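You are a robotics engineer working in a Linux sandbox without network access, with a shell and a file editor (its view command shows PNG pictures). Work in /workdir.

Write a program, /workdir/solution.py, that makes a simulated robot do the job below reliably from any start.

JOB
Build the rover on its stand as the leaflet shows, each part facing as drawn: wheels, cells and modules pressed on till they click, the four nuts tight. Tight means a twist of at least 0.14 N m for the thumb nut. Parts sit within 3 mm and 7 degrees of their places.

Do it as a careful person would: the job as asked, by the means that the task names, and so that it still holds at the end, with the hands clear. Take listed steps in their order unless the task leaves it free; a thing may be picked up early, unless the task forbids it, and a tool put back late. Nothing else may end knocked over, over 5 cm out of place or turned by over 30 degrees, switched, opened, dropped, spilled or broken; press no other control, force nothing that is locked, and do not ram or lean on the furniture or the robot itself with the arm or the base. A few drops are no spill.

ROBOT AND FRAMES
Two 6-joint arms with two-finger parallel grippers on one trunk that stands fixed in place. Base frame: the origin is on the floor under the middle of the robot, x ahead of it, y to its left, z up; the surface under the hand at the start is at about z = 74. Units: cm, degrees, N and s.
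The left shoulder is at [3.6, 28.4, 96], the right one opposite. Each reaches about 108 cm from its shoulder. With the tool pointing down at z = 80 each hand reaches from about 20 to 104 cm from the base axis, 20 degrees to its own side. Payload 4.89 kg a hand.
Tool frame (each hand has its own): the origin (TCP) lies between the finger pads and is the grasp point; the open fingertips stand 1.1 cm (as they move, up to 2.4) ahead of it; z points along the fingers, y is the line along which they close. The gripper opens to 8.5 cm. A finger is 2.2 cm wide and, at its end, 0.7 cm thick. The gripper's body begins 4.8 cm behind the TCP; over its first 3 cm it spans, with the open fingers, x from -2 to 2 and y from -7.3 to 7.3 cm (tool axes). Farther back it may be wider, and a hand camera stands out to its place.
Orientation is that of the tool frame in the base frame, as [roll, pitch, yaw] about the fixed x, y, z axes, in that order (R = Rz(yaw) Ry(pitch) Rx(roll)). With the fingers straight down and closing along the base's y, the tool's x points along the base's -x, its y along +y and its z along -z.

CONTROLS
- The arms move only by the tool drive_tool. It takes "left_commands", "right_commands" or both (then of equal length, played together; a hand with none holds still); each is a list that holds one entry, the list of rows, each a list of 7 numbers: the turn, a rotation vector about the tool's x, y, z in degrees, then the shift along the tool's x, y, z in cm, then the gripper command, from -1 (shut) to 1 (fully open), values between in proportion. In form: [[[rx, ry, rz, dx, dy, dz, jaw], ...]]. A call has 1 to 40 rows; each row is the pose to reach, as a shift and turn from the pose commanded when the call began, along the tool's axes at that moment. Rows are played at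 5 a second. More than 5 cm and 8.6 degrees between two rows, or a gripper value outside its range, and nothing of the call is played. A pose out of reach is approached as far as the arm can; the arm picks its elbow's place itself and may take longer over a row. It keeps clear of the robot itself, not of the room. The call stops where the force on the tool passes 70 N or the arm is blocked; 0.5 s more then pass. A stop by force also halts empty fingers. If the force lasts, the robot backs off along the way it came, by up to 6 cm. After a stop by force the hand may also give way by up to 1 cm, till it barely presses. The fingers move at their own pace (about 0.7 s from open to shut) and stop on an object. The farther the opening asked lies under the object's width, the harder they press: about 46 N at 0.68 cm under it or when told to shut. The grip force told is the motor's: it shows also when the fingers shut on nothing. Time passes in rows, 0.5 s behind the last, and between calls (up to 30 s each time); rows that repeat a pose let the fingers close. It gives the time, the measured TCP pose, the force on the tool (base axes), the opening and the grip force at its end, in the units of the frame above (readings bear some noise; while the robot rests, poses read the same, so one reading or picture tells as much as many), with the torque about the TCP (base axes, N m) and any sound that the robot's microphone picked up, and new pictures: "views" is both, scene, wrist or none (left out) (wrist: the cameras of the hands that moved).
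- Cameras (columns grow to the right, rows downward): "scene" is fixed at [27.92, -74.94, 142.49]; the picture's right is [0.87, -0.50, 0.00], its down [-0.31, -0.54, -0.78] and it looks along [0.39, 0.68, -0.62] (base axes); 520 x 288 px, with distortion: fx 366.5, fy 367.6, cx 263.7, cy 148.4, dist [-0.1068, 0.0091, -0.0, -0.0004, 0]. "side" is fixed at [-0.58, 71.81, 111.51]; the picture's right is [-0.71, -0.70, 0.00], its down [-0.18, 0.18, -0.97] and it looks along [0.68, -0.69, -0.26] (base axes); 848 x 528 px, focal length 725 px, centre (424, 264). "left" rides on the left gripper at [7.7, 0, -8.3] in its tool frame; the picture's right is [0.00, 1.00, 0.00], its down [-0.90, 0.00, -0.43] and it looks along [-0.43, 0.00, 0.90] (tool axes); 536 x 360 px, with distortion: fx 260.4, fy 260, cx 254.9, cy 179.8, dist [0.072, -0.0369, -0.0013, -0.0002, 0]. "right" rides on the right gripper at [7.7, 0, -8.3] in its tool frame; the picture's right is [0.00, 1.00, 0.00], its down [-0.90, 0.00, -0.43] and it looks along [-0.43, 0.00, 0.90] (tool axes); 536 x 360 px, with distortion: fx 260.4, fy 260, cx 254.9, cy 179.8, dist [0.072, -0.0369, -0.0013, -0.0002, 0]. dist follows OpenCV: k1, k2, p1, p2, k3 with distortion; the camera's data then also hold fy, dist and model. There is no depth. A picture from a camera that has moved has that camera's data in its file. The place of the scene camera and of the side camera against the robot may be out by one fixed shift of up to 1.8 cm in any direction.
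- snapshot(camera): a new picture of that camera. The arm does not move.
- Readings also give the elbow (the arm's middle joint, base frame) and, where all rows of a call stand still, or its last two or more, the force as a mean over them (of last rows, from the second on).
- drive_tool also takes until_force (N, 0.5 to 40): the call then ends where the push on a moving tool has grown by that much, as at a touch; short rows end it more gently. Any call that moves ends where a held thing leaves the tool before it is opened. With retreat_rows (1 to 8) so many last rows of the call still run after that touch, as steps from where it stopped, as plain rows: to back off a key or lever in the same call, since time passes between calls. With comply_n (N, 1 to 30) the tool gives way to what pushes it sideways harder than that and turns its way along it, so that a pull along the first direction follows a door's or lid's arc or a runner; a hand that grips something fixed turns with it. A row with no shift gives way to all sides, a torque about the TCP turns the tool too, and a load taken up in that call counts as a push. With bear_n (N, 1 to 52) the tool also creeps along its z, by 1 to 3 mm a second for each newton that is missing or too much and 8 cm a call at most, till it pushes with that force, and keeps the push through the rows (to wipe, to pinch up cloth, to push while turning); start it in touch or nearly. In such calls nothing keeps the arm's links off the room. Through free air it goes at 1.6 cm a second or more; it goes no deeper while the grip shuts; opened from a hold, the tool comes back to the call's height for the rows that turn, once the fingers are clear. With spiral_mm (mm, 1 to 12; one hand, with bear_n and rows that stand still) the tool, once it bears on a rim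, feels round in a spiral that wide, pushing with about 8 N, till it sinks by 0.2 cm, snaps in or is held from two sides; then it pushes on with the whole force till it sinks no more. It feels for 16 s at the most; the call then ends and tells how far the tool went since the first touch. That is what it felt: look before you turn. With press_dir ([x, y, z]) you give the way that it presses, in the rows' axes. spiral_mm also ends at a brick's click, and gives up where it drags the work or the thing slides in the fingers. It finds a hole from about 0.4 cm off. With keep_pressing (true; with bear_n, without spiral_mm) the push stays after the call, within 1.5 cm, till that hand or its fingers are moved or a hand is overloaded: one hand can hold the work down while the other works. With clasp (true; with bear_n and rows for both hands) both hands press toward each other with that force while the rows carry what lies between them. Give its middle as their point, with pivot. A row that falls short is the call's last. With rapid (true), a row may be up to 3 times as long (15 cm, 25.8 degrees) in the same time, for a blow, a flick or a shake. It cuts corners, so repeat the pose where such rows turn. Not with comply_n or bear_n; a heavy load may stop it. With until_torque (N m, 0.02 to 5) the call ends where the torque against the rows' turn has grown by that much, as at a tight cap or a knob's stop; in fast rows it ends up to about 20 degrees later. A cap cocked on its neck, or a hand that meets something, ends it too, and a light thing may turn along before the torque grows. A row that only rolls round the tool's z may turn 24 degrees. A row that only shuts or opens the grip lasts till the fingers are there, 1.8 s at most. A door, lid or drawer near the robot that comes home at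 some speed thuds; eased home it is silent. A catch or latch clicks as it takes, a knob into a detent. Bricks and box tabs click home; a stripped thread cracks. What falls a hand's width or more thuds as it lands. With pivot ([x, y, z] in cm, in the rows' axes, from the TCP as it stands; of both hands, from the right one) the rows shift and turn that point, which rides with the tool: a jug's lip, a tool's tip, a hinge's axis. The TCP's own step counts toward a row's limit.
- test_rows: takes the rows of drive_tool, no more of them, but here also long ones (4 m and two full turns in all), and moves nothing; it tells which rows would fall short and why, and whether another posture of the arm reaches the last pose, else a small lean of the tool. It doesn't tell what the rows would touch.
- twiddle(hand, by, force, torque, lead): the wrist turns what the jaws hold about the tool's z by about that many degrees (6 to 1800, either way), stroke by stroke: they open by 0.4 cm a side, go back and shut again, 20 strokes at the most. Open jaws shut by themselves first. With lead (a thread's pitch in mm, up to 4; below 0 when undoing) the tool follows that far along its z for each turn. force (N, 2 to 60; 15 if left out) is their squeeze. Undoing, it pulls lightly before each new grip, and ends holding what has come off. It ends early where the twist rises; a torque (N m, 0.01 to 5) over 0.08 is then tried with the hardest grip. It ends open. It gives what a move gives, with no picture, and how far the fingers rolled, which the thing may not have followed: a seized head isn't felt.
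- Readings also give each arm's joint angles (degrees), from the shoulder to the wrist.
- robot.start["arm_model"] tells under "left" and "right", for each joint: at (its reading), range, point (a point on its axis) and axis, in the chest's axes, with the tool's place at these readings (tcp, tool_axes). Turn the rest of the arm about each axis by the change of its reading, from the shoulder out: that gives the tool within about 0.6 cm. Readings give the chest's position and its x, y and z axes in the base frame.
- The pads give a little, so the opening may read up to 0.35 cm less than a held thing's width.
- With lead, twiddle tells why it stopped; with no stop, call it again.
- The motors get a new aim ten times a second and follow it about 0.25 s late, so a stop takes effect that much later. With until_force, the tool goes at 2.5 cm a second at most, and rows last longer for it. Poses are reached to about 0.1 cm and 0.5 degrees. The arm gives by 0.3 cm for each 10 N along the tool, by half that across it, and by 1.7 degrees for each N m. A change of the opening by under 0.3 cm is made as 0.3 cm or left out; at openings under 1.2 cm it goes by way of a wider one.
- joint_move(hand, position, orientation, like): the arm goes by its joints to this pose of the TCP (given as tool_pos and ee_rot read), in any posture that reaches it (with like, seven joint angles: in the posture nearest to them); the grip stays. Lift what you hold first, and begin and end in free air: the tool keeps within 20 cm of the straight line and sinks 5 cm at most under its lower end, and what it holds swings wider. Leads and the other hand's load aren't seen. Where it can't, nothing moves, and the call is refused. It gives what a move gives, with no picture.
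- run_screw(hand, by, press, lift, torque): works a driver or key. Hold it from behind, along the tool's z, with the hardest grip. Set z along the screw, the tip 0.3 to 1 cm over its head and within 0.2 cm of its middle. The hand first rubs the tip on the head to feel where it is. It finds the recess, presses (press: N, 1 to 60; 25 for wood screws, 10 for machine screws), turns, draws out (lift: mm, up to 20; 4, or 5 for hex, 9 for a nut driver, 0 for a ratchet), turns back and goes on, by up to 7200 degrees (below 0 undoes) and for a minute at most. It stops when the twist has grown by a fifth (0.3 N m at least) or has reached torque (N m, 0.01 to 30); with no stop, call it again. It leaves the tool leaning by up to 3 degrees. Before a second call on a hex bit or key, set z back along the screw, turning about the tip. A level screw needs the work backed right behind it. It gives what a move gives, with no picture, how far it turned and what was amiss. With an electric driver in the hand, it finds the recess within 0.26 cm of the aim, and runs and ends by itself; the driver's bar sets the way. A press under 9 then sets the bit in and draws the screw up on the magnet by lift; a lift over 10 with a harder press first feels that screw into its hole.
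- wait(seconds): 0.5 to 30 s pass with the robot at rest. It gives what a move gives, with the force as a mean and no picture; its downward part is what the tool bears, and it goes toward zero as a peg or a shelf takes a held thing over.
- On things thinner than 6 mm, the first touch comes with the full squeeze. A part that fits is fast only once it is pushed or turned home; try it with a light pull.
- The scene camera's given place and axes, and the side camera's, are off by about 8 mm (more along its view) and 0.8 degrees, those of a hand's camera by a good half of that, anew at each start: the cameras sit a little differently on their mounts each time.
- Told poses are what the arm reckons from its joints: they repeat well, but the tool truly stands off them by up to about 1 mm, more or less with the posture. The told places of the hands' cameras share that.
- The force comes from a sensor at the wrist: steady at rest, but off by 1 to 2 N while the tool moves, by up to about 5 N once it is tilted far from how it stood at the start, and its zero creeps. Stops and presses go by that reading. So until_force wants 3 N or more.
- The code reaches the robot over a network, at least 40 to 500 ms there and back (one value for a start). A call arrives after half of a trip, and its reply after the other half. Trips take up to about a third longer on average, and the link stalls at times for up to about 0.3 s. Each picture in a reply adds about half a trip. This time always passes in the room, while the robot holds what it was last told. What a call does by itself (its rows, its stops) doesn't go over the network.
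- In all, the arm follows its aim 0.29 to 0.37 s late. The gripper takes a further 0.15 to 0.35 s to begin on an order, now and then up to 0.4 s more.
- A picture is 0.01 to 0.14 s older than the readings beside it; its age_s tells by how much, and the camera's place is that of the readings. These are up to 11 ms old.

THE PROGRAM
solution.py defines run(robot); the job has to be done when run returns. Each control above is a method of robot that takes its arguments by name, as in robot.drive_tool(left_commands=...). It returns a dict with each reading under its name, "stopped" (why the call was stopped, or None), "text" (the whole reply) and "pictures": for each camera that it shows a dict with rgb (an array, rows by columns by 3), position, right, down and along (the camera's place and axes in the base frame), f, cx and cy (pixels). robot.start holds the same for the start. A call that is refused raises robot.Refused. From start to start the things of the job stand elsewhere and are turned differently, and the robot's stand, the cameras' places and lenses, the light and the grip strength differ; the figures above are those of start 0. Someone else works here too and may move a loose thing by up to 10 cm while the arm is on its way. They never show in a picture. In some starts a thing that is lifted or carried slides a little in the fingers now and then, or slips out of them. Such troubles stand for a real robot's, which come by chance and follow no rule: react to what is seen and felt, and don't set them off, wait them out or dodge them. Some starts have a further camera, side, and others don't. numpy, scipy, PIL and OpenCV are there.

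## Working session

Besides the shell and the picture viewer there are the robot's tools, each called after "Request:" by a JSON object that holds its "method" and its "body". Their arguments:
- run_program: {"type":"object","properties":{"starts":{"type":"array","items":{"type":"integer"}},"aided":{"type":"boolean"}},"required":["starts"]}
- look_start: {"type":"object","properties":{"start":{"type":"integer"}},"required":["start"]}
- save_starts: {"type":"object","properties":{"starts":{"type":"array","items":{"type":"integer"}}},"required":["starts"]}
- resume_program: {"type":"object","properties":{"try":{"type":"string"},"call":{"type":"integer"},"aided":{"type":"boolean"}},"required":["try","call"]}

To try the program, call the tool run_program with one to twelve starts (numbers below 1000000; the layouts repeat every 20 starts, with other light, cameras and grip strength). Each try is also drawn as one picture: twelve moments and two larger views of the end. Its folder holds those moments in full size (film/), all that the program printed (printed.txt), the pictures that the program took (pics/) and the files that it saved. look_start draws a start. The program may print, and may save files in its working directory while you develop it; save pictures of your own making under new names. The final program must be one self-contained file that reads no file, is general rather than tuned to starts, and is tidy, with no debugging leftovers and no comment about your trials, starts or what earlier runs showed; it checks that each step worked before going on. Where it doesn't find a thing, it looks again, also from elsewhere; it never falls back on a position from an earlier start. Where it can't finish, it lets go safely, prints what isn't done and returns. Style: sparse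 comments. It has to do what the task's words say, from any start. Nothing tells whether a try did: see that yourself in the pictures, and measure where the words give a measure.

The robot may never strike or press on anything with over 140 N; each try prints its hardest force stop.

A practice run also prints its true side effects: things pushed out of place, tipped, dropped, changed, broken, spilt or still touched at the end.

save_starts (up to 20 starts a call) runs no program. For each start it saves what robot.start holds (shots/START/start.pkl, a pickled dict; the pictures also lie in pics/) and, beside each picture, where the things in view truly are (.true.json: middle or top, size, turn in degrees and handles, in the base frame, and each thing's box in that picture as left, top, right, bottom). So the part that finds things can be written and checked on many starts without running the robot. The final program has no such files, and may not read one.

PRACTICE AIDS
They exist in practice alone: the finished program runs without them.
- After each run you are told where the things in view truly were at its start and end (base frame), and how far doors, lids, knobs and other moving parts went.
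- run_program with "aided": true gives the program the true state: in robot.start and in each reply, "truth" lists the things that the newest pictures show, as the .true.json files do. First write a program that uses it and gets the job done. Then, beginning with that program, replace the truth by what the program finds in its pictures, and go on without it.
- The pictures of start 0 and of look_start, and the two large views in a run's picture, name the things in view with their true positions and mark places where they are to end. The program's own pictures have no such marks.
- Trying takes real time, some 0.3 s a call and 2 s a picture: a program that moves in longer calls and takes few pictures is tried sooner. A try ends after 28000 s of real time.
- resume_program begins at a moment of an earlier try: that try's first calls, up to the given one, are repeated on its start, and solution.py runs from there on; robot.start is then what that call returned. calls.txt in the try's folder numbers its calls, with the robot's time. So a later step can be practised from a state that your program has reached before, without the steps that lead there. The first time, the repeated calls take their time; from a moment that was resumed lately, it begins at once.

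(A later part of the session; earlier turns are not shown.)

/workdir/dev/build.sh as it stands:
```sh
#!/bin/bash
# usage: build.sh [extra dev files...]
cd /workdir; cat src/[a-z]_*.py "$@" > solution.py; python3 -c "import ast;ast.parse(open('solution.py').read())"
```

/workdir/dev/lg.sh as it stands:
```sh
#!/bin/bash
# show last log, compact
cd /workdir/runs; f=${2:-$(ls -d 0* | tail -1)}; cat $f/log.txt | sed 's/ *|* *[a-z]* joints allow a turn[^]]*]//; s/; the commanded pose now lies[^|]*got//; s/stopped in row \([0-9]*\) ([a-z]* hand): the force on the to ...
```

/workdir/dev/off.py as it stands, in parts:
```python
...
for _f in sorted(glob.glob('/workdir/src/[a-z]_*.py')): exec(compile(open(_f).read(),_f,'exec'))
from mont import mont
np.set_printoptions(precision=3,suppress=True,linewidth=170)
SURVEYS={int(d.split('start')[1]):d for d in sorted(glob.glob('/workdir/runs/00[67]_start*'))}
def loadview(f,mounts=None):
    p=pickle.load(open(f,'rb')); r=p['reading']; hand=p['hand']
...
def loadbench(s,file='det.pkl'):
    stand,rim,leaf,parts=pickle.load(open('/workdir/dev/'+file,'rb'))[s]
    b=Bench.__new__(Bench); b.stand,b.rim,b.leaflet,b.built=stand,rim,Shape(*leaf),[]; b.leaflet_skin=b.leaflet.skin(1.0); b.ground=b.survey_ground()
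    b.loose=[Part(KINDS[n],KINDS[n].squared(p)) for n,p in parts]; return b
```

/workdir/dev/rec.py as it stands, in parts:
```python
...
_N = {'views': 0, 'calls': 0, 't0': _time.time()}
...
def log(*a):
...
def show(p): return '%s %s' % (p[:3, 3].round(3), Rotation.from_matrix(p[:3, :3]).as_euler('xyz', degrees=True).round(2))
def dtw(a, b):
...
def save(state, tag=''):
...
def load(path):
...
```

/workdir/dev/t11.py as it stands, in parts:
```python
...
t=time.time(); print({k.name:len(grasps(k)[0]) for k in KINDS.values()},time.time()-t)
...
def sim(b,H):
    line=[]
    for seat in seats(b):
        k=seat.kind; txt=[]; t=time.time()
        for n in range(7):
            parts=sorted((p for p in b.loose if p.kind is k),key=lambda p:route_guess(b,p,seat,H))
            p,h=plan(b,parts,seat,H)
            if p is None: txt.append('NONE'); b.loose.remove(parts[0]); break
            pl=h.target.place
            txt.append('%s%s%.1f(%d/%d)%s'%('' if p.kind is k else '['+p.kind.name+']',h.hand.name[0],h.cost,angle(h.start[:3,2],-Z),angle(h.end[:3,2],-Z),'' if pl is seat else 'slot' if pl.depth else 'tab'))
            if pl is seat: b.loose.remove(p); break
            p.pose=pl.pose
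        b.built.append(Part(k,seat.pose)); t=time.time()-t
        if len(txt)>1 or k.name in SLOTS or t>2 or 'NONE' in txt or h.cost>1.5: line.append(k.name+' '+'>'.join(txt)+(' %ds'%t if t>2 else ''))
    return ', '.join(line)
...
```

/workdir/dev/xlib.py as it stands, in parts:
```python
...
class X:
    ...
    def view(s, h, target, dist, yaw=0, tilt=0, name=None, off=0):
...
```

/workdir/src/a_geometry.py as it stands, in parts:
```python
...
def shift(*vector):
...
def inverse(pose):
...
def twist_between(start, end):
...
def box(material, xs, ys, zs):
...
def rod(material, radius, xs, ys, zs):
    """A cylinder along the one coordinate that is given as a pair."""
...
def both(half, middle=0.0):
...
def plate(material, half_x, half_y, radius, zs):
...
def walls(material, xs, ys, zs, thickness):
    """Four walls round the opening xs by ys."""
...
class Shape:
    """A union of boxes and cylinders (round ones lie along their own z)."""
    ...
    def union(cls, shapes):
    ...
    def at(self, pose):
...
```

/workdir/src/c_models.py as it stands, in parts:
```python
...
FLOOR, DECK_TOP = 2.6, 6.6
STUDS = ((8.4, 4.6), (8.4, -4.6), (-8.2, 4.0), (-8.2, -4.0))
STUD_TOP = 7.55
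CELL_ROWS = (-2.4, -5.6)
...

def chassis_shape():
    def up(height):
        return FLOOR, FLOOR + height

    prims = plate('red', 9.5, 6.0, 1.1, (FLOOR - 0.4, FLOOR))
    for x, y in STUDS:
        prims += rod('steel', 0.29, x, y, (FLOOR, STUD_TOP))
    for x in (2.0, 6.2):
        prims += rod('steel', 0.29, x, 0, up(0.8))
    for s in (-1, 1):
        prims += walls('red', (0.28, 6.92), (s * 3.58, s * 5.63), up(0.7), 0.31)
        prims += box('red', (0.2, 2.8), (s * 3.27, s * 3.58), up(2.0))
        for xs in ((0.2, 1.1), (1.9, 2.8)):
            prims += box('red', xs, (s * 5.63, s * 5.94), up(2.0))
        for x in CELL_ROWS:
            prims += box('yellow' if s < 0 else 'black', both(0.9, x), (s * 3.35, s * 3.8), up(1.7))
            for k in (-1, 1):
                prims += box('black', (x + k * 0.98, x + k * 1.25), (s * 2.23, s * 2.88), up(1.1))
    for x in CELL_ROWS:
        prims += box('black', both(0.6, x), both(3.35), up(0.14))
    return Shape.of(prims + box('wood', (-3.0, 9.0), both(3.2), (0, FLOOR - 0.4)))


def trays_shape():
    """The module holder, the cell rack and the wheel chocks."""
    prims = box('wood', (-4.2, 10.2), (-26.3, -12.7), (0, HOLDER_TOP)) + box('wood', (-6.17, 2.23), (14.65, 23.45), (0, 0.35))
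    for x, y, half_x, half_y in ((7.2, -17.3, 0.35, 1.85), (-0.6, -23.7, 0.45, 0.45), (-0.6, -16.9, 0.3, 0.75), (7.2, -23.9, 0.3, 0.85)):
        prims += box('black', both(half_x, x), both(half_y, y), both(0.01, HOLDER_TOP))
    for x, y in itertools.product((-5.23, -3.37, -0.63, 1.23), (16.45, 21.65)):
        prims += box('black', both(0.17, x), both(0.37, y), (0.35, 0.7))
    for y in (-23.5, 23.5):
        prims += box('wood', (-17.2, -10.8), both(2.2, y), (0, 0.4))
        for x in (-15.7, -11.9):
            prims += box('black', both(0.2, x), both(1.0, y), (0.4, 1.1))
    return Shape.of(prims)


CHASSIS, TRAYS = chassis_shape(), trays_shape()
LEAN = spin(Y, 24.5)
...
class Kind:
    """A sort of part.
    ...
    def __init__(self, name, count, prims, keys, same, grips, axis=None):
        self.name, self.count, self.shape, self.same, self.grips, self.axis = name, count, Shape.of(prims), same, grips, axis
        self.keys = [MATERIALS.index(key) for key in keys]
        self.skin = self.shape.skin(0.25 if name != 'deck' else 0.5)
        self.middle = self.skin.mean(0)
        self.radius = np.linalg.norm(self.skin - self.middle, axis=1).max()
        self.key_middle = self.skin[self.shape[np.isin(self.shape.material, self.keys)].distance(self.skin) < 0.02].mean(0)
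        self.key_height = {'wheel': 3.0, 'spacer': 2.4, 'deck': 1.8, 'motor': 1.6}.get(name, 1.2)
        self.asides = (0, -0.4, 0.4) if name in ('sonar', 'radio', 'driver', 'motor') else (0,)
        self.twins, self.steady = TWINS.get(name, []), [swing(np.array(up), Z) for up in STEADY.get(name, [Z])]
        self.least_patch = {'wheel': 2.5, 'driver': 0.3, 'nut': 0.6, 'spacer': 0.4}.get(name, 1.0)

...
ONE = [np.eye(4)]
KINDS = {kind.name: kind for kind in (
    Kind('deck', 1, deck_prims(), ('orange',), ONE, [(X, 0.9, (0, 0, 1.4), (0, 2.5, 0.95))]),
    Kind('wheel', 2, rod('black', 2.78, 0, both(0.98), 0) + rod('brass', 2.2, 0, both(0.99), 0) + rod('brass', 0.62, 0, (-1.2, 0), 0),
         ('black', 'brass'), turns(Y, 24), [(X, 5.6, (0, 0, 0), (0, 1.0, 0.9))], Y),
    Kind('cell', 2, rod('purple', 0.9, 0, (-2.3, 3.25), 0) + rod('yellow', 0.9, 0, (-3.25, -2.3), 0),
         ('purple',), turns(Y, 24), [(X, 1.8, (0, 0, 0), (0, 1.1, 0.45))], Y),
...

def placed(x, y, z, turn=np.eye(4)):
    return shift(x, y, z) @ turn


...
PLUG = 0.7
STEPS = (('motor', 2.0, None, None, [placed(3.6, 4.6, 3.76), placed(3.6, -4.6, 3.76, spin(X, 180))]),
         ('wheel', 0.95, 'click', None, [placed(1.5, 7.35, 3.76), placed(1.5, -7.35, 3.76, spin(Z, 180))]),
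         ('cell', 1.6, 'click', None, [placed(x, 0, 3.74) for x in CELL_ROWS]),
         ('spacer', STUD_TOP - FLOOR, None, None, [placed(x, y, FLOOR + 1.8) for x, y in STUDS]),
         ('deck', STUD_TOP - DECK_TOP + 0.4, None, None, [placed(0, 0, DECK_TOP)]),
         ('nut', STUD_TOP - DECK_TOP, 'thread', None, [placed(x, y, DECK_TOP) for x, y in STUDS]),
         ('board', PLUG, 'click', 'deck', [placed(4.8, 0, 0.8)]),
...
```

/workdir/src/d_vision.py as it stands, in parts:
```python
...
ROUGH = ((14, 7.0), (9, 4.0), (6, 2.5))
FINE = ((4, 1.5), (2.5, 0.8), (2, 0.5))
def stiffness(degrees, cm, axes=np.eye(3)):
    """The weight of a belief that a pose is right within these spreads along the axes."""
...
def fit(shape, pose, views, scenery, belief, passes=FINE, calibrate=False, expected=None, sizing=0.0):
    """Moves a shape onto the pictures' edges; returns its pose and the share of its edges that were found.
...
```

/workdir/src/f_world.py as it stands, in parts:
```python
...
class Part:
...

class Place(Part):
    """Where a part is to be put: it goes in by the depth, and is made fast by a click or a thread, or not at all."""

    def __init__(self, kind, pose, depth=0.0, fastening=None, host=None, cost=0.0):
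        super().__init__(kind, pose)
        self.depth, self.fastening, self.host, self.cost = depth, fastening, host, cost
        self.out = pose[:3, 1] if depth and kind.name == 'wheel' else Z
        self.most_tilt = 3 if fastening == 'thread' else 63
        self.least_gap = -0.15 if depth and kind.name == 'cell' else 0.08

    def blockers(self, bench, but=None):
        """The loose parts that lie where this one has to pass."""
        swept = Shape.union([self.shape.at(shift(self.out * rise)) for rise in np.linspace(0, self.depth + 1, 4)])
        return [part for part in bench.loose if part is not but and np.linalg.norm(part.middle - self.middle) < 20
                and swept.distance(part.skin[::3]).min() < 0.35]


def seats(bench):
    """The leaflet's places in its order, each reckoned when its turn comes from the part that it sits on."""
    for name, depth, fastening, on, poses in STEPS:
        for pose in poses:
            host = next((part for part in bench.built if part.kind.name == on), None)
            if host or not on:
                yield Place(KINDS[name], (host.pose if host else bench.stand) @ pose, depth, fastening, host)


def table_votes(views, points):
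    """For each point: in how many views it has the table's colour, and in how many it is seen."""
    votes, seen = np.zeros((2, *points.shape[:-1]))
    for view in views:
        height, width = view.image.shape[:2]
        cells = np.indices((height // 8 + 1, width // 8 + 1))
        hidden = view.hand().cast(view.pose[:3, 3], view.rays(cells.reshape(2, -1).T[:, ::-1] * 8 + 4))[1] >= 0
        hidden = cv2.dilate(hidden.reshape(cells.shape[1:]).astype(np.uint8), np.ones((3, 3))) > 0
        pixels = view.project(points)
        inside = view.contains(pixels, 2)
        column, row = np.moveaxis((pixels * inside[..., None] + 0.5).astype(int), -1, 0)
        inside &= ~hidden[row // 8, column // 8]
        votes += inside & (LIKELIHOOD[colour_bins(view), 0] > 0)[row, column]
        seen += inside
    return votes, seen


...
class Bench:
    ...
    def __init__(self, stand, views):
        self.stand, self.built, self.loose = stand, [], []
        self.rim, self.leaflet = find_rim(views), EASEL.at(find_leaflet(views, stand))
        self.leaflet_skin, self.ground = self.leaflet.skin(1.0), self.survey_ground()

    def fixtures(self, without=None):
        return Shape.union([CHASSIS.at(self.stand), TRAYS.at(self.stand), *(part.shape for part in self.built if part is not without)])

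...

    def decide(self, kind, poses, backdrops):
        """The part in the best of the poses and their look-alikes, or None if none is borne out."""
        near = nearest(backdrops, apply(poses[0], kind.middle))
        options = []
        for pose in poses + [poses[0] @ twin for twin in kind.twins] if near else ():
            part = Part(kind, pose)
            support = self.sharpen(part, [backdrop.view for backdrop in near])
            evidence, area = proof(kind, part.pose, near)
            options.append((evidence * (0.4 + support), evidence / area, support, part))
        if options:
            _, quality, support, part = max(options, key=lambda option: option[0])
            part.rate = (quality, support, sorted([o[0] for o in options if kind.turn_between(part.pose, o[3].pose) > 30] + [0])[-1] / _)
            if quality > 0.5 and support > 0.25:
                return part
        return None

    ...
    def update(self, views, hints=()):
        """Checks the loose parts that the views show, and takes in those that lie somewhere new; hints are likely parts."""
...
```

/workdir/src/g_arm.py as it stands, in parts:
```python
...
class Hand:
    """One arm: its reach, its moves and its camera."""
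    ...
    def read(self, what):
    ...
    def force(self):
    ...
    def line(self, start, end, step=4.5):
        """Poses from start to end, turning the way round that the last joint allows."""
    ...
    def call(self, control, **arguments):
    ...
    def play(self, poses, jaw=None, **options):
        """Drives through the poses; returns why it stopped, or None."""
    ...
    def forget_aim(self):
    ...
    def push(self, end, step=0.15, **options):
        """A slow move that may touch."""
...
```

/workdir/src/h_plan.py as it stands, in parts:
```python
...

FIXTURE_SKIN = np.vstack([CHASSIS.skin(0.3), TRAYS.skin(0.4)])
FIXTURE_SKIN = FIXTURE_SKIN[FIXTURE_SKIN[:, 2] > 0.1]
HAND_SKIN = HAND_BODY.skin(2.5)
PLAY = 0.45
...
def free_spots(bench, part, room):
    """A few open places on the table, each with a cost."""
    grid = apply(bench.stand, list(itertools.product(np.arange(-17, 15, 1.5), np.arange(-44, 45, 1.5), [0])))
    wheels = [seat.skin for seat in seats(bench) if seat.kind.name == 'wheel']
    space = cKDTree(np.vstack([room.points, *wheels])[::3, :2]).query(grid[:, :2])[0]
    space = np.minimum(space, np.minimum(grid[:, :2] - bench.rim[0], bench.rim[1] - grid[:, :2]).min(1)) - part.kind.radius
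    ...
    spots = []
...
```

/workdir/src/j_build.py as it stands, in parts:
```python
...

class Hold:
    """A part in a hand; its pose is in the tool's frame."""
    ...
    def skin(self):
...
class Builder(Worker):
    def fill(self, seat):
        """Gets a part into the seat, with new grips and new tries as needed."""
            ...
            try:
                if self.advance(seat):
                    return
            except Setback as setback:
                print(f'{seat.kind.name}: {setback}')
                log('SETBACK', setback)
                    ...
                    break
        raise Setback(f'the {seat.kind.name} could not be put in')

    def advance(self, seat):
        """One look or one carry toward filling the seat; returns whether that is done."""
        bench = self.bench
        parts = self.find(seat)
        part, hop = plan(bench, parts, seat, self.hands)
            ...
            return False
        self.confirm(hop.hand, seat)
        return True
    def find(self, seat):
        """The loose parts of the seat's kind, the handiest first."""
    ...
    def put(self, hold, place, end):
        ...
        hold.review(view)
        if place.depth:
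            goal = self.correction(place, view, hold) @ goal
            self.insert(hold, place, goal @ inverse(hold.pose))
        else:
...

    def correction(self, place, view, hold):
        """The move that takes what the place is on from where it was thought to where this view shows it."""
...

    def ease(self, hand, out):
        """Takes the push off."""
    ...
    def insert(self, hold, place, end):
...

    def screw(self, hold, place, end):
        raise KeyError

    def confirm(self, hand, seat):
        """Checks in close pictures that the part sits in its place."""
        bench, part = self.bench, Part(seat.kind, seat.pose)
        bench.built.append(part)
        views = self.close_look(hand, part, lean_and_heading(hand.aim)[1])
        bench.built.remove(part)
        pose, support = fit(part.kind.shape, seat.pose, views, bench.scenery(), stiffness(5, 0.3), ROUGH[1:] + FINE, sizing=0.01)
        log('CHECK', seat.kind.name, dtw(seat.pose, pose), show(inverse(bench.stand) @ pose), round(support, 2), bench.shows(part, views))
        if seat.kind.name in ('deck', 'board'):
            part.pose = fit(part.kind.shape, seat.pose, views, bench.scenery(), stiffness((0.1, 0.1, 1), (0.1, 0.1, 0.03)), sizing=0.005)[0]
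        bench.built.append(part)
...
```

```bash
cd /workdir
python3 - <<'E'
s=open('src/c_models.py').read()
old=s[s.index("def chassis_shape"):s.index("def trays_shape")]
new='''def chassis_prims():
    def up(height):
        return FLOOR, FLOOR + height

    prims = plate('red', 9.5, 6.0, 1.1, (FLOOR - 0.4, FLOOR))
    for x, y in STUDS:
        prims += rod('red', 0.27, x, y, (FLOOR, 5.7)) + rod('steel', 0.29, x, y, (5.7, 7.2)) + rod('steel', 0.19, x, y, (7.2, STUD_TOP))
    for s in (-1, 1):
        prims += walls('red', (0.28, 6.92), (s * 3.58, s * 5.63), up(0.7), 0.31)
        prims += box('red', (0.2, 2.8), (s * 3.27, s * 3.58), up(2.0))
        for xs in ((0.2, 1.1), (1.9, 2.8)):
            prims += box('red', xs, (s * 5.63, s * 5.94), up(2.0))
        for x in CELL_ROWS:
            prims += box('yellow' if s < 0 else 'black', both(0.9, x), (s * 3.35, s * 3.8), up(1.7))
            for k in (-1, 1):
                prims += box('black', (x + k * 0.98, x + k * 1.25), (s * 2.23, s * 2.88), up(1.1))
    for x in CELL_ROWS:
        prims += box('black', both(0.6, x), both(3.35), up(0.14))
    return prims


'''
s=s.replace(old,new)
s=s.replace('"""The module holder, the cell rack and the wheel chocks."""','"""The stand, the module holder, the cell rack and the wheel chocks."""')
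s=s.replace("    for x, y, half_x, half_y in ((7.2, -17.3,","    prims += box('wood', (-3.0, 9.0), both(3.2), (0, FLOOR - 0.4))\n    for x in (2.0, 6.2):\n        prims += rod('steel', 0.29, x, 0, (FLOOR - 0.4, FLOOR + 0.8))\n    for x, y, half_x, half_y in ((7.2, -17.3,")
s=s.replace("CHASSIS, TRAYS = chassis_shape(), trays_shape()","TRAYS = trays_shape()")
s=s.replace("0.25 if name != 'deck' else 0.5","{'deck': 0.5, 'chassis': 0.3}.get(name, 0.25)")
s=s.replace("KINDS = {kind.name: kind for kind in (\n","KINDS = {kind.name: kind for kind in (\n    Kind('chassis', 1, chassis_prims(), ('red',), ONE, []),\n")
s=s.replace("def placed(","CHASSIS = KINDS['chassis'].shape\n\n\ndef placed(").replace("))}\n\n\nCHASSIS","))}\nCHASSIS").replace("))}\n\nCHASSIS","))}\nCHASSIS")
s=s.replace("None, None, [","None, 'chassis', [").replace("'click', None, [","'click', 'chassis', [").replace("'thread', None, [","'thread', 'chassis', [")
open('src/c_models.py','w').write(s)

s=open('src/f_world.py').read()
old=s[s.index("class Place(Part)"):s.index("    def blockers")]
new='''class Place(Part):
    """Where a part is to be put: it goes in by the depth, and is made fast by a click or a thread, or not at all."""

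    def __init__(self, kind, pose, depth=0.0, fastening=None, host=None, cost=0.0):
        super().__init__(kind, pose)
        self.depth, self.fastening, self.host, self.cost = depth, fastening, host, cost
        self.out = pose[:3, 1] if depth and kind.name == 'wheel' else Z
        self.most_tilt = 3 if fastening == 'thread' else 63
        self.least_gap = -0.15 if depth and kind.name == 'cell' else 0.08

'''
s=s.replace(old,new)
old=s[s.index("def seats("):s.index("def table_votes")]
new='''class Step:
    """One part of the leaflet."""

    def __init__(self, name, depth, fastening, host, pose):
        self.kind, self.depth, self.fastening, self.host, self.pose = KINDS[name], depth, fastening, KINDS[host], pose

    def seat(self, bench):
        host = next(part for part in bench.built if part.kind is self.host)
        return Place(self.kind, host.pose @ self.pose, self.depth, self.fastening, host)


ORDER = [Step(*step, pose) for *step, poses in STEPS for pose in poses]


'''
s=s.replace(old,new)
s=s.replace("self.stand, self.built, self.loose = stand, [], []","self.stand, self.built, self.loose = stand, [Part(KINDS['chassis'], stand)], []")
s=s.replace("Shape.union([CHASSIS.at(self.stand), TRAYS.at(self.stand), *(","Shape.union([TRAYS.at(self.stand), *(")
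s=s.replace('''    def decide(self''','''    def realign(self, host, views, others):
        """Corrects the rover's pose, which has some play on the stand, by what the views show of the host."""
        shown = self.built if host is self.built[0] else [host]
        shape = Shape.union([part.shape for part in shown]).at(inverse(host.pose))
        scenery = [TRAYS.at(self.stand), *others, *(part.shape for part in self.built + self.loose if part not in shown)]
        pose, support = fit(shape, host.pose, views, scenery, stiffness((0.03, 0.03, 0.5), (0.1, 0.1, 0.01)), ROUGH[2:] + FINE, sizing=0.005)
        move = pose @ inverse(host.pose)
        log('realign', dtw(host.pose, pose), round(support, 2))
        for part in self.built:
            part.pose = move @ part.pose
        return move

    def decide(self''')
open('src/f_world.py','w').write(s)

s=open('src/h_plan.py').read()
s=s.replace('''FIXTURE_SKIN = np.vstack([CHASSIS.skin(0.3), TRAYS.skin(0.4)])
FIXTURE_SKIN = FIXTURE_SKIN[FIXTURE_SKIN[:, 2] > 0.1]
''','''TRAYS_SKIN = TRAYS.skin(0.4)
TRAYS_SKIN = TRAYS_SKIN[TRAYS_SKIN[:, 2] > 0.1]
''').replace("FIXTURE_SKIN","TRAYS_SKIN")
s=s.replace("[seat.skin for seat in seats(bench) if seat.kind.name == 'wheel']","[step.seat(bench).skin for step in ORDER if step.kind.name == 'wheel']")
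open('src/h_plan.py','w').write(s)

s=open('src/j_build.py').read()
s=s.replace("    def fill(self, seat):","    def fill(self, step):").replace("if self.advance(seat):","if self.advance(step):").replace("print(f'{seat.kind.name}: {setback}')","print(f'{step.kind.name}: {setback}')").replace("f'the {seat.kind.name} could not be put in'","f'the {step.kind.name} could not be put in'")
s=s.replace("    def advance(self, seat):","    def advance(self, step):").replace("        bench = self.bench\n        parts = self.find(seat)","        bench, seat = self.bench, step.seat(self.bench)\n        parts = self.find(seat)")
s=s.replace("self.confirm(hop.hand, seat)","self.confirm(hop.hand, step)").replace("def confirm(self, hand, seat):","def confirm(self, hand, step):")
s=s.replace("        bench, part = self.bench, Part(seat.kind, seat.pose)\n","        bench, seat = self.bench, step.seat(self.bench)\n        part = Part(seat.kind, seat.pose)\n")
s=s.replace("        bench.built.remove(part)\n","        bench.built.remove(part)\n        bench.realign(seat.host, views, [part.shape])\n        seat = step.seat(bench)\n        part.pose = seat.pose\n")
s=s.replace("show(inverse(bench.stand) @ pose)","show(inverse(seat.host.pose) @ pose)")
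old=s[s.index("    def correction("):s.index("    def ease(")]
s=s.replace(old,'')
s=s.replace('''        if place.depth:
            goal = self.correction(place, view, hold) @ goal
''','''        if place.host:
            goal = self.bench.realign(place.host, [view], [kind.shape.at(view.tool @ hold.pose)]) @ goal
        if place.depth:
''')
old=s[s.index("    def screw("):s.index("    def confirm(")]
new='''    def screw(self, hold, place, end):
        """Sets the nut on its thread and runs it down till it is tight."""
        hand = hold.hand
        hand.push(shift(0, 0, 0.42) @ end)
        for _ in range(4):
            stopped = hand.call('twiddle', hand=hand.name, by=1800, force=20, torque=TWIST, lead=1.0)['stopped']
            hand.forget_aim()
            log('twiddle', dtw(end, hand.pose))
            if stopped:
                break

'''
s=s.replace(old,new).replace("class Hold:","TWIST = 0.2\n\n\nclass Hold:")
open('src/j_build.py','w').write(s)
s=open('dev/off.py').read()
s=s.replace("Shape(*leaf),[]","Shape(*leaf),[Part(KINDS['chassis'],stand)]").replace("from mont import mont","from mont import mont\ndef log(*a): pass\ndef dtw(a, b):\n    t = twist_between(a, b); return 'd%s r%s' % (t[3:].round(3), np.degrees(t[:3]).round(2))")
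open('dev/off.py','w').write(s)
s=open('dev/t11.py').read()
s=s.replace("    for seat in seats(b):\n","    for step in ORDER:\n        seat=step.seat(b)\n")
open('dev/t11.py','w').write(s)
E
cat > dev/px.py <<'E'
def resume(robot, path):
    _N['robot']=robot; old=load(path); w=Builder.__new__(Builder); w.__dict__.update(old.__dict__); b=w.bench
    for h in w.hands: h.reply=robot.start
    if not b.built or b.built[0].kind.name!='chassis': b.built.insert(0,Part(KINDS['chassis'],b.stand))
    for p in b.loose+b.built: p.seen_by=None; p.views=[]
    return w
def goon(w,steps=None):
    for i in steps or range(len(w.bench.built)-1,len(ORDER)):
        log('==== SEAT',i,ORDER[i].kind.name); w.fill(ORDER[i])
        for p in w.bench.loose+w.bench.built: p.seen_by=None; p.views=[]
        save(w,ORDER[i].kind.name)
E
cat > dev/p2.py <<'E'
def run(robot):
    w=resume(robot,'/workdir/runs/014_start13/state0320.pk')
    w.bench.built[0].pose=w.bench.built[-1].pose@shift(0,0,-DECK_TOP)
    goon(w,[15,16,17,18])
E
dev/build.sh dev/rec.py dev/px.py dev/p2.py
```

```text
(no output)
```

Request:
{"method": "resume_program", "body": {"try": "014_start13", "call": 320}}

```text
start 13: the program ran to its end; ended at 1060 s after 135 calls; force stops 0; side effects: none; picture: runs/016_start13/film.png
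truly, at the start (base frame, cm): rover motor middle [50.3, 12.4, 75.2], turned -26.0 degrees; rover motor middle [53.3, -9.5, 75.2], turned 171.0 degrees; deck spacer middle [64.0, 34.6, 75.8], turned 73.0 degrees; deck spacer middle [74.7, 26.2, 75.8], turned 90.0 degrees; deck spacer middle [70.8, 31.1, 75.8], turned 80.0 degrees; deck spacer middle [51.9, 22.9, 75.8], turned 105.0 degrees; rover deck middle [65.5, -37.5, 75.4], turned -72.0 degrees; rover wheel middle [51.2, 31.4, 77.2], turned 0.0 degrees; rover wheel middle [51.2, -15.4, 77.2], turned 180.0 degrees; rover cell middle [58.8, 40.2, 74.9], turned -75.0 degrees; rover cell middle [77.7, 35.9, 74.9], turned -165.0 degrees; thumb nut middle [59.8, -3.1, 74.6], turned 81.0 degrees; thumb nut middle [47.3, 3.7, 74.6], turned -102.0 degrees; thumb nut middle [54.5, -4.6, 74.6], turned 173.0 degrees; thumb nut middle [47.4, -20.5, 74.6], turned -83.0 degrees; control board middle [77.0, -12.9, 75.4], turned 37.0 degrees
truly, at the end (base frame, cm): rover motor middle [68.5, 2.6, 77.8], turned 89.0 degrees; deck spacer middle [56.8, 4.3, 78.4], turned 83.0 degrees; deck spacer middle [73.3, 3.2, 78.4], turned 77.0 degrees; deck spacer middle [57.0, 12.3, 78.4], turned 90.0 degrees; rover deck middle [65.1, 8.1, 81.6], turned -91.0 degrees; rover wheel middle [66.7, 15.4, 77.7], turned 25.0 degrees; rover wheel middle [66.4, 0.7, 77.7], turned 110.0 degrees; rover cell middle [62.6, 8.2, 77.8], turned -92.0 degrees; rover cell middle [59.4, 8.2, 77.8], turned -92.0 degrees; thumb nut middle [59.8, -3.1, 74.6], turned 81.0 degrees; thumb nut middle [47.3, 3.7, 74.6], turned -102.0 degrees; thumb nut middle [54.5, -4.6, 74.6], turned 173.0 degrees; thumb nut middle [47.4, -20.5, 74.6], turned -83.0 degrees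; control board middle [70.0, 8.0, 82.0], turned -91.0 degrees; motor driver middle [69.6, 8.4, 83.6], turned 88.0 degrees; sonar head middle [57.3, 8.3, 82.5], turned -92.0 degrees
driver: it is no longer where it was
```

```bash
cd /workdir && dev/lg.sh 'drive_tool [0-9]+ t[^|]*$|until_force[^|]*$' | cut -c1-260
```

```text
[320 0s] ==== SEAT 15 board
[320 0s] plan board [ 76.864 -12.828 74.995] [ 7.41 -5.61 126.05] right 1.09 [ 77.284 -12.835 77.567] [ 174.34 -7.38 -143.22] -> [69.76 8.082 84.039] [179.96 -0.11 90.75] seat
[324 7s] inspected board d[ 0.023 -0.055 0.049] r[-0.29 -0.24 -0.09] [ 76.887 -12.883 75.043] [ 7.4 -5.24 125.97] 0.53 [2.54 0.53 0.38]
[324 7s] plan board [ 76.887 -12.883 75.043] [ 7.4 -5.24 125.97] right 0.98 [ 77.26 -12.878 77.386] [ 174.72 -7.36 -143.35] -> [69.76 8.083 83.804] [179.96 -0.11 90.75] seat
[326 10s] regrasp fit d[-0.005 0.006 -0.017] r[ 0.01 -0.09 0.07]
[327 12s] at grasp d[-0.021 0.042 0.02 ] r[ 0. -0.23 0. ]
[329 15s] hold [-0.007 0.005 2.417] [-179.86 0.07 89.95] pre d[-0.027 0.031 -0.005] r[ 0.05 -0.05 0.05] free d[-0.031 -0. 0.026] r[-0.01 -0.01 -0.01] 0.47
[332 29s] review d[ 0.027 0.013 -0.04 ] r[-0.04 0.25 0.08] aside 0.014 0.46 0.47
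[332 29s] realign d[ 0.021 -0.06 0. ] r[0. 0.02 0.01] 0.38
[333 38s] above left 1.00 F -0.1 d[-0. -0.046 1.003] r[ 0.12 0.15 -0.01]
[334 49s] mouth left 0.74 F 6.0 d[0.02 0.004 0.743] r[ 0.22 0.05 -0.01]
[337 108s] r drive_tool 3 {'bear_n': 9, 'spiral_mm': 3, 'press_dir': [0.00038638441630161507, 0.0009092073519708313, 0.9999995120244155]} t738 [69.7 7.77 84.49] F [0.3 2.1 0.5] T [-0.07 0.07 0. ] w 4.22 g 37.9 | the right tool went since the first touch: [-0.1
[337 108s] spiral left 0.64 F 0.8 d[-0.08 -0.266 0.643] r[ 1.03 -0.24 0.09]
[338 119s] home left 0.63 F 13.7 d[0.03 0.05 0.633] r[-0.07 -0.25 0.19]
[339 127s] press left 0.60 F 17.1 d[0.04 0.05 0.603] r[-0.07 -0.35 0.19]
[340 135s] press left 0.60 F 21.3 d[0.07 0.06 0.603] r[-0.17 -0.35 0.19]
[341 142s] press left 0.58 F 24.9 d[0.08 0.07 0.583] r[-0.17 -0.45 0.19]
[342 151s] r drive_tool 4 t748 [69.81 7.89 83.92] F [-3.1 0.9 20.6] T [-0.03 0.13 0.03] w 4.22 g 39.0 | heard: snap
[342 151s] press left 0.07 F 20.9 d[0.11 0.12 0.073] r[ 0.03 -0.35 0.19]
[344 161s] eased left 0.07 F -0.5 d[0.08 0.1 0.073] r[ 0.02 -0.15 0.09]
[350 174s] realign d[-0.015 -0.045 0. ] r[-0.01 0. -0.65] 0.52
[350 175s] CHECK board d[-0. -0.022 0.073] r[ 0.15 -0.37 0.63] [ 4.8 -0.022 0.873] [ 0.15 -0.37 0.63] 0.57 True
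[350 175s] SAVED 350 board
[350 175s] ==== SEAT 16 driver
[350 176s] plan driver [ 73.23 -25.802 74.823] [-16.06 80.49 26.59] right 4.27 [ 74.522 -24.497 76.815] [-176.77 -35.82 -139.45] -> [68.68 8.773 85.237] [ 179.83 45.06 -179.42] seat
[355 186s] SETBACK it is no longer where it was
[355 186s] plan driver [ 77.838 -20.576 74.901] [ -7.69 -81.56 -131.2 ] right 5.9 [ 79.128 -19.502 76.99 ] [-178.79 21.63 41.64] -> [68.534 8.771 85.075] [-179.76 -60.06 0.49] seat
[359 193s] inspected driver d[ 0.051 0.033 -0.047] r[133.88 114.78 26.93] [ 77.888 -20.543 74.854] [-2.19 80.98 37.98] 0.57 [2.38 0.57 0.46]
[359 194s] plan driver [ 77.888 -20.543 74.854] [-2.19 80.98 37.98] right 5.38 [ 79.068 -19.534 76.695] [179.63 20.99 40.01] -> [68.781 8.775 84.932] [-179.76 -60.06 0.49] seat
[361 197s] regrasp fit d[ 0.003 -0.008 -0.029] r[0.25 0.02 0.05]
[362 199s] at grasp d[-0.011 -0.011 -0.03 ] r[-0.28 -0.03 -0.05]
[364 201s] hold [-0.762 0.007 2.27 ] [-179.71 -59.1 -0.38] pre d[ 0.007 0.015 -0.002] r[-0.05 0.74 -0. ] free d[ 0.093 0.002 -0.111] r[ 0.01 0.32 -0.01] 0.37
[369 229s] review d[-0.121 -0.005 0.127] r[-0.04 2.27 -0.08] aside 0.045 0.24 0.37
[369 229s] realign d[-0.02 -0.009 0.001] r[-0. -0. 0.12] 0.51
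[370 237s] above left 0.95 F 2.5 d[ 0.001 -0.005 0.949] r[-0.01 -0.14 0.13]
[371 245s] mouth left 0.90 F 12.2 d[0.011 0.005 0.899] r[ 0.05 -0.74 0.12]
[374 332s] r drive_tool 3 {'bear_n': 9, 'spiral_mm': 3, 'press_dir': [-0.8585807237375803, 0.002796046309944818, 0.5126707744266876]} t843 [68.92 8.61 85.69] F [1.1 2. 6.2] T [ 0.16 -0.55 0.14] w 2.58 g 39.5 | the right tool went since the first touch: [0.13, 
[374 332s] spiral left 0.76 F 7.7 d[ 0.141 -0.165 0.759] r[ 0.23 -0.73 4.78]
[375 347s] home left 0.66 F 22.3 d[-0.04 0.13 0.659] r[ 0.24 -0.94 -0.73]
[376 354s] press left 0.65 F 25.9 d[-0.04 0.14 0.649] r[ 0.14 -1.04 -0.81]
[377 360s] press left 0.58 F 28.7 d[-0.1 0.14 0.579] r[ 0.29 -1.24 -0.75]
[378 367s] press left 0.37 F 28.8 d[-0.14 0.16 0.369] r[ 0.39 -1.25 -0.87]
[379 374s] press left 0.33 F 32.5 d[-0.16 0.15 0.329] r[ 0.53 -1.45 -0.81]
[380 380s] press left -0.08 F 31.4 d[-0.14 0.16 -0.081] r[ 0.39 -1.34 -0.77]
[381 387s] press left -0.14 F 35.4 d[-0.16 0.16 -0.141] r[ 0.29 -1.54 -0.75]
[382 394s] press left -0.15 F 40.3 d[-0.17 0.15 -0.151] r[ 0.29 -1.74 -0.75]
[383 401s] press left -0.16 F 44.0 d[-0.17 0.16 -0.161] r[ 0.14 -1.84 -0.91]
[384 408s] press left -0.17 F 47.9 d[-0.18 0.16 -0.171] r[ 0.14 -2.04 -0.9 ]
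[385 416s] press left -0.19 F 53.2 d[-0.19 0.16 -0.191] r[ 0.08 -2.24 -0.99]
[387 430s] eased left -0.05 F 8.6 d[-0.16 0.15 -0.051] r[-0.11 0.16 -0.74]
[395 449s] realign d[ 0.241 -0.017 0.001] r[-0. 0. -0.75] 0.3
[395 449s] CHECK driver d[ 0.07 -0.018 0.425] r[-1.84 -6.47 -0.54] [0.67 0.883 2.085] [-1.82 -6.47 -0.43] 0.45 True
[395 449s] SAVED 395 driver
[395 449s] ==== SEAT 17 sonar
[395 450s] plan sonar [46.336 -5.806 75.166] [-51.11 -89.36 30.99] left 2.35 [43.566 -4.777 76.692] [-179.3 44.59 160.38] -> [59.096 7.997 84.396] [179.85 -44.99 179.58] seat
[401 460s] inspected sonar d[0.014 0.01 0.038] r[ 0.33 -0.58 0.32] [46.35 -5.796 75.204] [166.69 -89.97 173.52] 0.67 [2.89 0.67 0. ]
[401 460s] plan sonar [46.35 -5.796 75.204] [166.69 -89.97 173.52] left 2.36 [44.022 -4.958 76.783] [179.99 45.02 160.2 ] -> [59.17 7.997 83.904] [179.85 -44.99 179.58] seat
[403 463s] regrasp fit d[ 0.002 0. -0.005] r[-0.03 -0.09 -0.03]
[404 465s] at grasp d[-0.022 -0.024 0.026] r[0.17 0.27 0.39]
[406 467s] hold [-0.706 0.008 2.89 ] [ 179.89 47.16 -179.88] pre d[-0.063 -0.028 -0.018] r[-0.1 -1.85 0.11] free d[-0.028 0. -0.019] r[ 0.01 -0.17 -0.04] 0.47
[409 477s] review d[-0.086 0.005 0.119] r[ 0.07 -0.82 -0.08] aside 0.018 0.3 0.47
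[409 478s] realign d[-0.173 -0.02 -0. ] r[-0. -0. 0.25] 0.58
[410 487s] above left 1.01 F -0.1 d[ 0.023 -0.036 1.007] r[-0.1 0.15 -0.13]
[411 496s] mouth left 0.61 F 5.7 d[ 0.043 -0.026 0.607] r[-0.17 0.35 -0.06]
[414 605s] l drive_tool 3 {'bear_n': 9, 'spiral_mm': 3, 'press_dir': [-0.7331181693266143, -0.005279212446400049, 0.6800807891117812]} t959 [59.23 7.63 84.43] F [3.9 2.9 7.8] T [0.01 0.4 0.17] w 4.39 g 38.6 | the left tool went since the first touch: [0.12, -0
[414 605s] spiral left 0.52 F 6.7 d[ 0.173 -0.306 0.517] r[ 0.11 0.05 -0.75]
[415 617s] home left 0.42 F 20.0 d[-0.03 0.03 0.417] r[-0.24 0.55 0.62]
[416 626s] press left 0.34 F 27.3 d[-0.15 0.02 0.337] r[-0.24 1.05 0.62]
[417 637s] l drive_tool 4 t965 [59.08 7.64 83.81] F [-1.7 3.9 22.8] T [0.05 0.71 0.15] w 4.39 g 38.4 | heard: snap
[417 637s] press left -0.10 F 21.7 d[-0.15 0.01 -0.103] r[-0.04 0.85 0.6 ]
[419 649s] eased left -0.07 F 9.4 d[-0.14 0. -0.073] r[-0.03 0.45 0.6 ]
[425 667s] realign d[-0.011 -0.076 -0. ] r[0.01 0.01 1.53] 0.48
[425 667s] CHECK sonar d[-0.013 0.041 0.013] r[ 1.29 2.08 -0.06] [-7.612 0.041 0.813] [ 1.33 2.06 -0.04] 0.22 True
[425 668s] SAVED 425 sonar
[425 668s] ==== SEAT 18 radio
[425 668s] plan radio [ 53.577 -21.433 74.951] [ 54.99 -89.11 111.68] right 3.97 [ 56.048 -21.999 76.444] [-178.56 -59.48 165.43] -> [60.774 9.282 83.981] [180. 30.12 -88.74] seat
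[430 677s] inspected radio d[-0.017 -0.001 0.029] r[ 0.82 0.31 -0.04] [ 53.56 -21.434 74.98 ] [ -7.61 -89.98 174.25] 0.52 [2.82 0.52 0.66]
[430 678s] plan radio [ 53.56 -21.434 74.98 ] [ -7.61 -89.98 174.25] right 3.79 [ 56.038 -22.023 76.451] [179.99 -59.98 166.64] -> [60.774 9.282 83.981] [180. 30.12 -88.74] seat
[432 680s] regrasp fit d[ 0. -0.007 -0.001] r[0. 0. 0.04]
[433 682s] at grasp d[ 0.001 -0.002 -0.011] r[-0.1 0.25 -0.21]
[435 685s] hold [-0.025 -0. 2.948] [-179.93 29.58 0.03] pre d[-0.025 0.011 -0.003] r[-0.15 -0.3 0.23] free d[-0.051 -0.001 0.048] r[ 0.03 -0.48 -0.03] 0.34
[438 696s] review d[-0.063 -0.007 0.093] r[-0.11 1.32 0.09] aside 0.009 0.36 0.34
[438 696s] realign d[-0.043 -0.005 -0. ] r[ 0.01 -0.01 -0.14] 0.36
[439 703s] above left 1.02 F -0.1 d[ 0.012 -0.051 1.025] r[0.09 0.21 0.11]
[440 714s] mouth left 0.61 F 4.9 d[0.022 0.019 0.615] r[0.29 0.21 0.11]
[443 787s] r drive_tool 3 {'bear_n': 9, 'spiral_mm': 3, 'press_dir': [0.49559718111249174, -0.0009150924761121847, 0.8685520114978612]} t1034 [61.03 9.81 84.45] F [-1.7 0.7 -0.5] T [-0.02 -0.09 -0.02] w 2.01 g 38.7 | the right tool went since the first touch: 
[443 787s] spiral left 0.46 F 0.2 d[0.292 0.529 0.465] r[-0.42 0.29 0.36]
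[444 801s] home left 0.41 F 11.3 d[-0.02 0.02 0.415] r[0.19 0.04 0.11]
[445 811s] press left 0.36 F 14.5 d[-0.02 0.01 0.365] r[ 0.39 -0.04 0.16]
[446 820s] press left 0.30 F 17.4 d[-0.02 0.03 0.305] r[ 0.49 -0.04 0.16]
[447 829s] r drive_tool 4 t1042 [61.02 9.85 83.96] F [-6.8 -2.5 15.8] T [0.08 0.01 0.07] w 2.01 g 38.6 | heard: snap
[447 829s] press left -0.03 F 16.5 d[-0.01 0.04 -0.025] r[ 0.29 -0.13 0.21]
[449 843s] eased left -0.01 F 0.0 d[-0.02 0.06 -0.005] r[-0.01 -0.14 0.01]
[455 858s] realign d[ 0.14 0.319 -0. ] r[-0. -0.02 -2.49] 0.5
[455 858s] CHECK radio d[-0.03 0.045 -0.094] r[0.09 0.27 2.63] [-4.231 3.044 0.706] [0.09 0.27 2.63] 0.41 True
[455 858s] SAVED 455 radio
```

```bash
cd /workdir && grep -o "the [a-z]* tool went since.*" runs/016_start13/log.txt | cut -c1-400; cat > dev/p2.py <<'E'
def run(robot):
    w=resume(robot,'/workdir/runs/014_start13/state0320.pk'); h=w.hands[1]; h.forget_aim(); h.jaw=0; h.tare=h.read('force')
    end=shift(0,0.046,-1.003)@h.pose
    for dx,dy in ((0,0),(0.1,0),(-0.1,0),(0.2,0),(-0.2,0),(0.4,0),(0,0.12),(0,-0.12),(0,0.3)):
        a=shift(dx,dy,1.0)@end
        h.play([shift(0,0,0.6)@h.aim,a,a,*h.line(a,shift(0,0,-0.6)@a,0.15),shift(0,0,-0.6)@a]); log('PROBE',dx,dy,dtw(end,h.pose),h.force.round(1))
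E
dev/build.sh dev/rec.py dev/px.py dev/p2.py
```

```text
the right tool went since the first touch: [-0.12, -0.26, -0.05] | stopped in row 3 (right hand): it sank and bears again, or is held from two sides; the commanded pose is now the measured one
the right tool went since the first touch: [0.13, -0.16, -0.18]
the left tool went since the first touch: [0.12, -0.28, -0.08]
the right tool went since the first touch: [0.26, 0.5, -0.07] | stopped in row 3 (right hand): it sank and bears again, or is held from two sides; the commanded pose is now the measured one
```

Request:
{"method": "resume_program", "body": {"try": "016_start13", "call": 333}}

```text
start 13: the program ran to its end; ended at 748 s after 9 calls; force stops 0; side effects: rover brain is still touched; picture: runs/017_start13/film.png
truly, at the start (base frame, cm): rover motor middle [50.3, 12.4, 75.2], turned -26.0 degrees; rover motor middle [53.3, -9.5, 75.2], turned 171.0 degrees; deck spacer middle [64.0, 34.6, 75.8], turned 73.0 degrees; deck spacer middle [74.7, 26.2, 75.8], turned 90.0 degrees; deck spacer middle [70.8, 31.1, 75.8], turned 80.0 degrees; deck spacer middle [51.9, 22.9, 75.8], turned 105.0 degrees; rover deck middle [65.5, -37.5, 75.4], turned -72.0 degrees; rover wheel middle [51.2, 31.4, 77.2], turned 0.0 degrees; rover wheel middle [51.2, -15.4, 77.2], turned 180.0 degrees; rover cell middle [58.8, 40.2, 74.9], turned -75.0 degrees; rover cell middle [77.7, 35.9, 74.9], turned -165.0 degrees; thumb nut middle [59.8, -3.1, 74.6], turned 81.0 degrees; thumb nut middle [47.3, 3.7, 74.6], turned -102.0 degrees; thumb nut middle [54.5, -4.6, 74.6], turned 173.0 degrees; thumb nut middle [47.4, -20.5, 74.6], turned -83.0 degrees; control board middle [77.0, -12.9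, 75.4], turned 37.0 degrees
truly, at the end (base frame, cm): rover motor middle [68.5, 13.4, 77.8], turned 91.0 degrees; rover motor middle [68.7, 2.6, 77.8], turned 91.0 degrees; deck spacer middle [56.9, 3.9, 78.4], turned 85.0 degrees; deck spacer middle [73.4, 12.7, 78.4], turned 92.0 degrees; deck spacer middle [73.5, 3.5, 78.4], turned 49.0 degrees; deck spacer middle [56.8, 11.9, 78.4], turned 95.0 degrees; rover deck middle [65.0, 8.0, 81.6], turned -89.0 degrees; rover wheel middle [66.4, 15.3, 77.7], turned 27.0 degrees; rover wheel middle [66.6, 0.6, 77.7], turned 112.0 degrees; rover cell middle [62.6, 7.9, 77.8], turned -89.0 degrees; rover cell middle [59.4, 7.9, 77.8], turned -90.0 degrees; thumb nut middle [59.8, -3.1, 74.6], turned 81.0 degrees; thumb nut middle [47.3, 3.7, 74.6], turned -102.0 degrees; thumb nut middle [54.5, -4.6, 74.6], turned 173.0 degrees; thumb nut middle [47.4, -20.5, 74.6], turned -83.0 degrees; control board middle [69.8, 8.3, 82.6], turned -89.0 degrees
```

```bash
cd /workdir && dev/lg.sh 'drive_tool [0-9]+ t[^|]*$|until_force[^|]*$' | cut -c1-260
```

```text
[321 45s] PROBE 0 0 d[-0.01 0.044 0.743] r[ 0.1 -0.1 -0. ] [-0.8 -0.8 6. ]
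[322 58s] PROBE 0.1 0 d[0.13 0.014 0.713] r[ 0.1 -0.1 -0. ] [-1.2 -0.5 6.2]
[323 70s] PROBE -0.1 0 d[-0.03 0.044 0.713] r[ 0.1 -0.2 -0. ] [ 0.7 -0.4 5.4]
[324 81s] PROBE 0.2 0 d[0.16 0.044 0.753] r[-0.1 -0.1 -0. ] [-1. -0.3 6.2]
[325 92s] PROBE -0.2 0 d[-0.17 0.064 0.753] r[ 0.2 -0.3 -0. ] [1.1 0.6 4.9]
[326 102s] PROBE 0.4 0 d[0.4 0.024 0.773] r[-0.1 -0.1 -0. ] [-0.9 0. 6.2]
[327 113s] PROBE 0 0.12 d[0.01 0.164 0.653] r[ 0.1 -0.1 -0. ] [-0.3 -0.5 4.6]
[328 123s] PROBE 0 -0.12 d[ 0. -0.096 0.703] r[ 0.1 -0.1 -0. ] [-1.2 -0.4 6.1]
[329 135s] PROBE 0 0.3 d[-0.01 0.324 0.733] r[ 0.2 -0.1 -0. ] [-0.9 -0.9 6.2]
```

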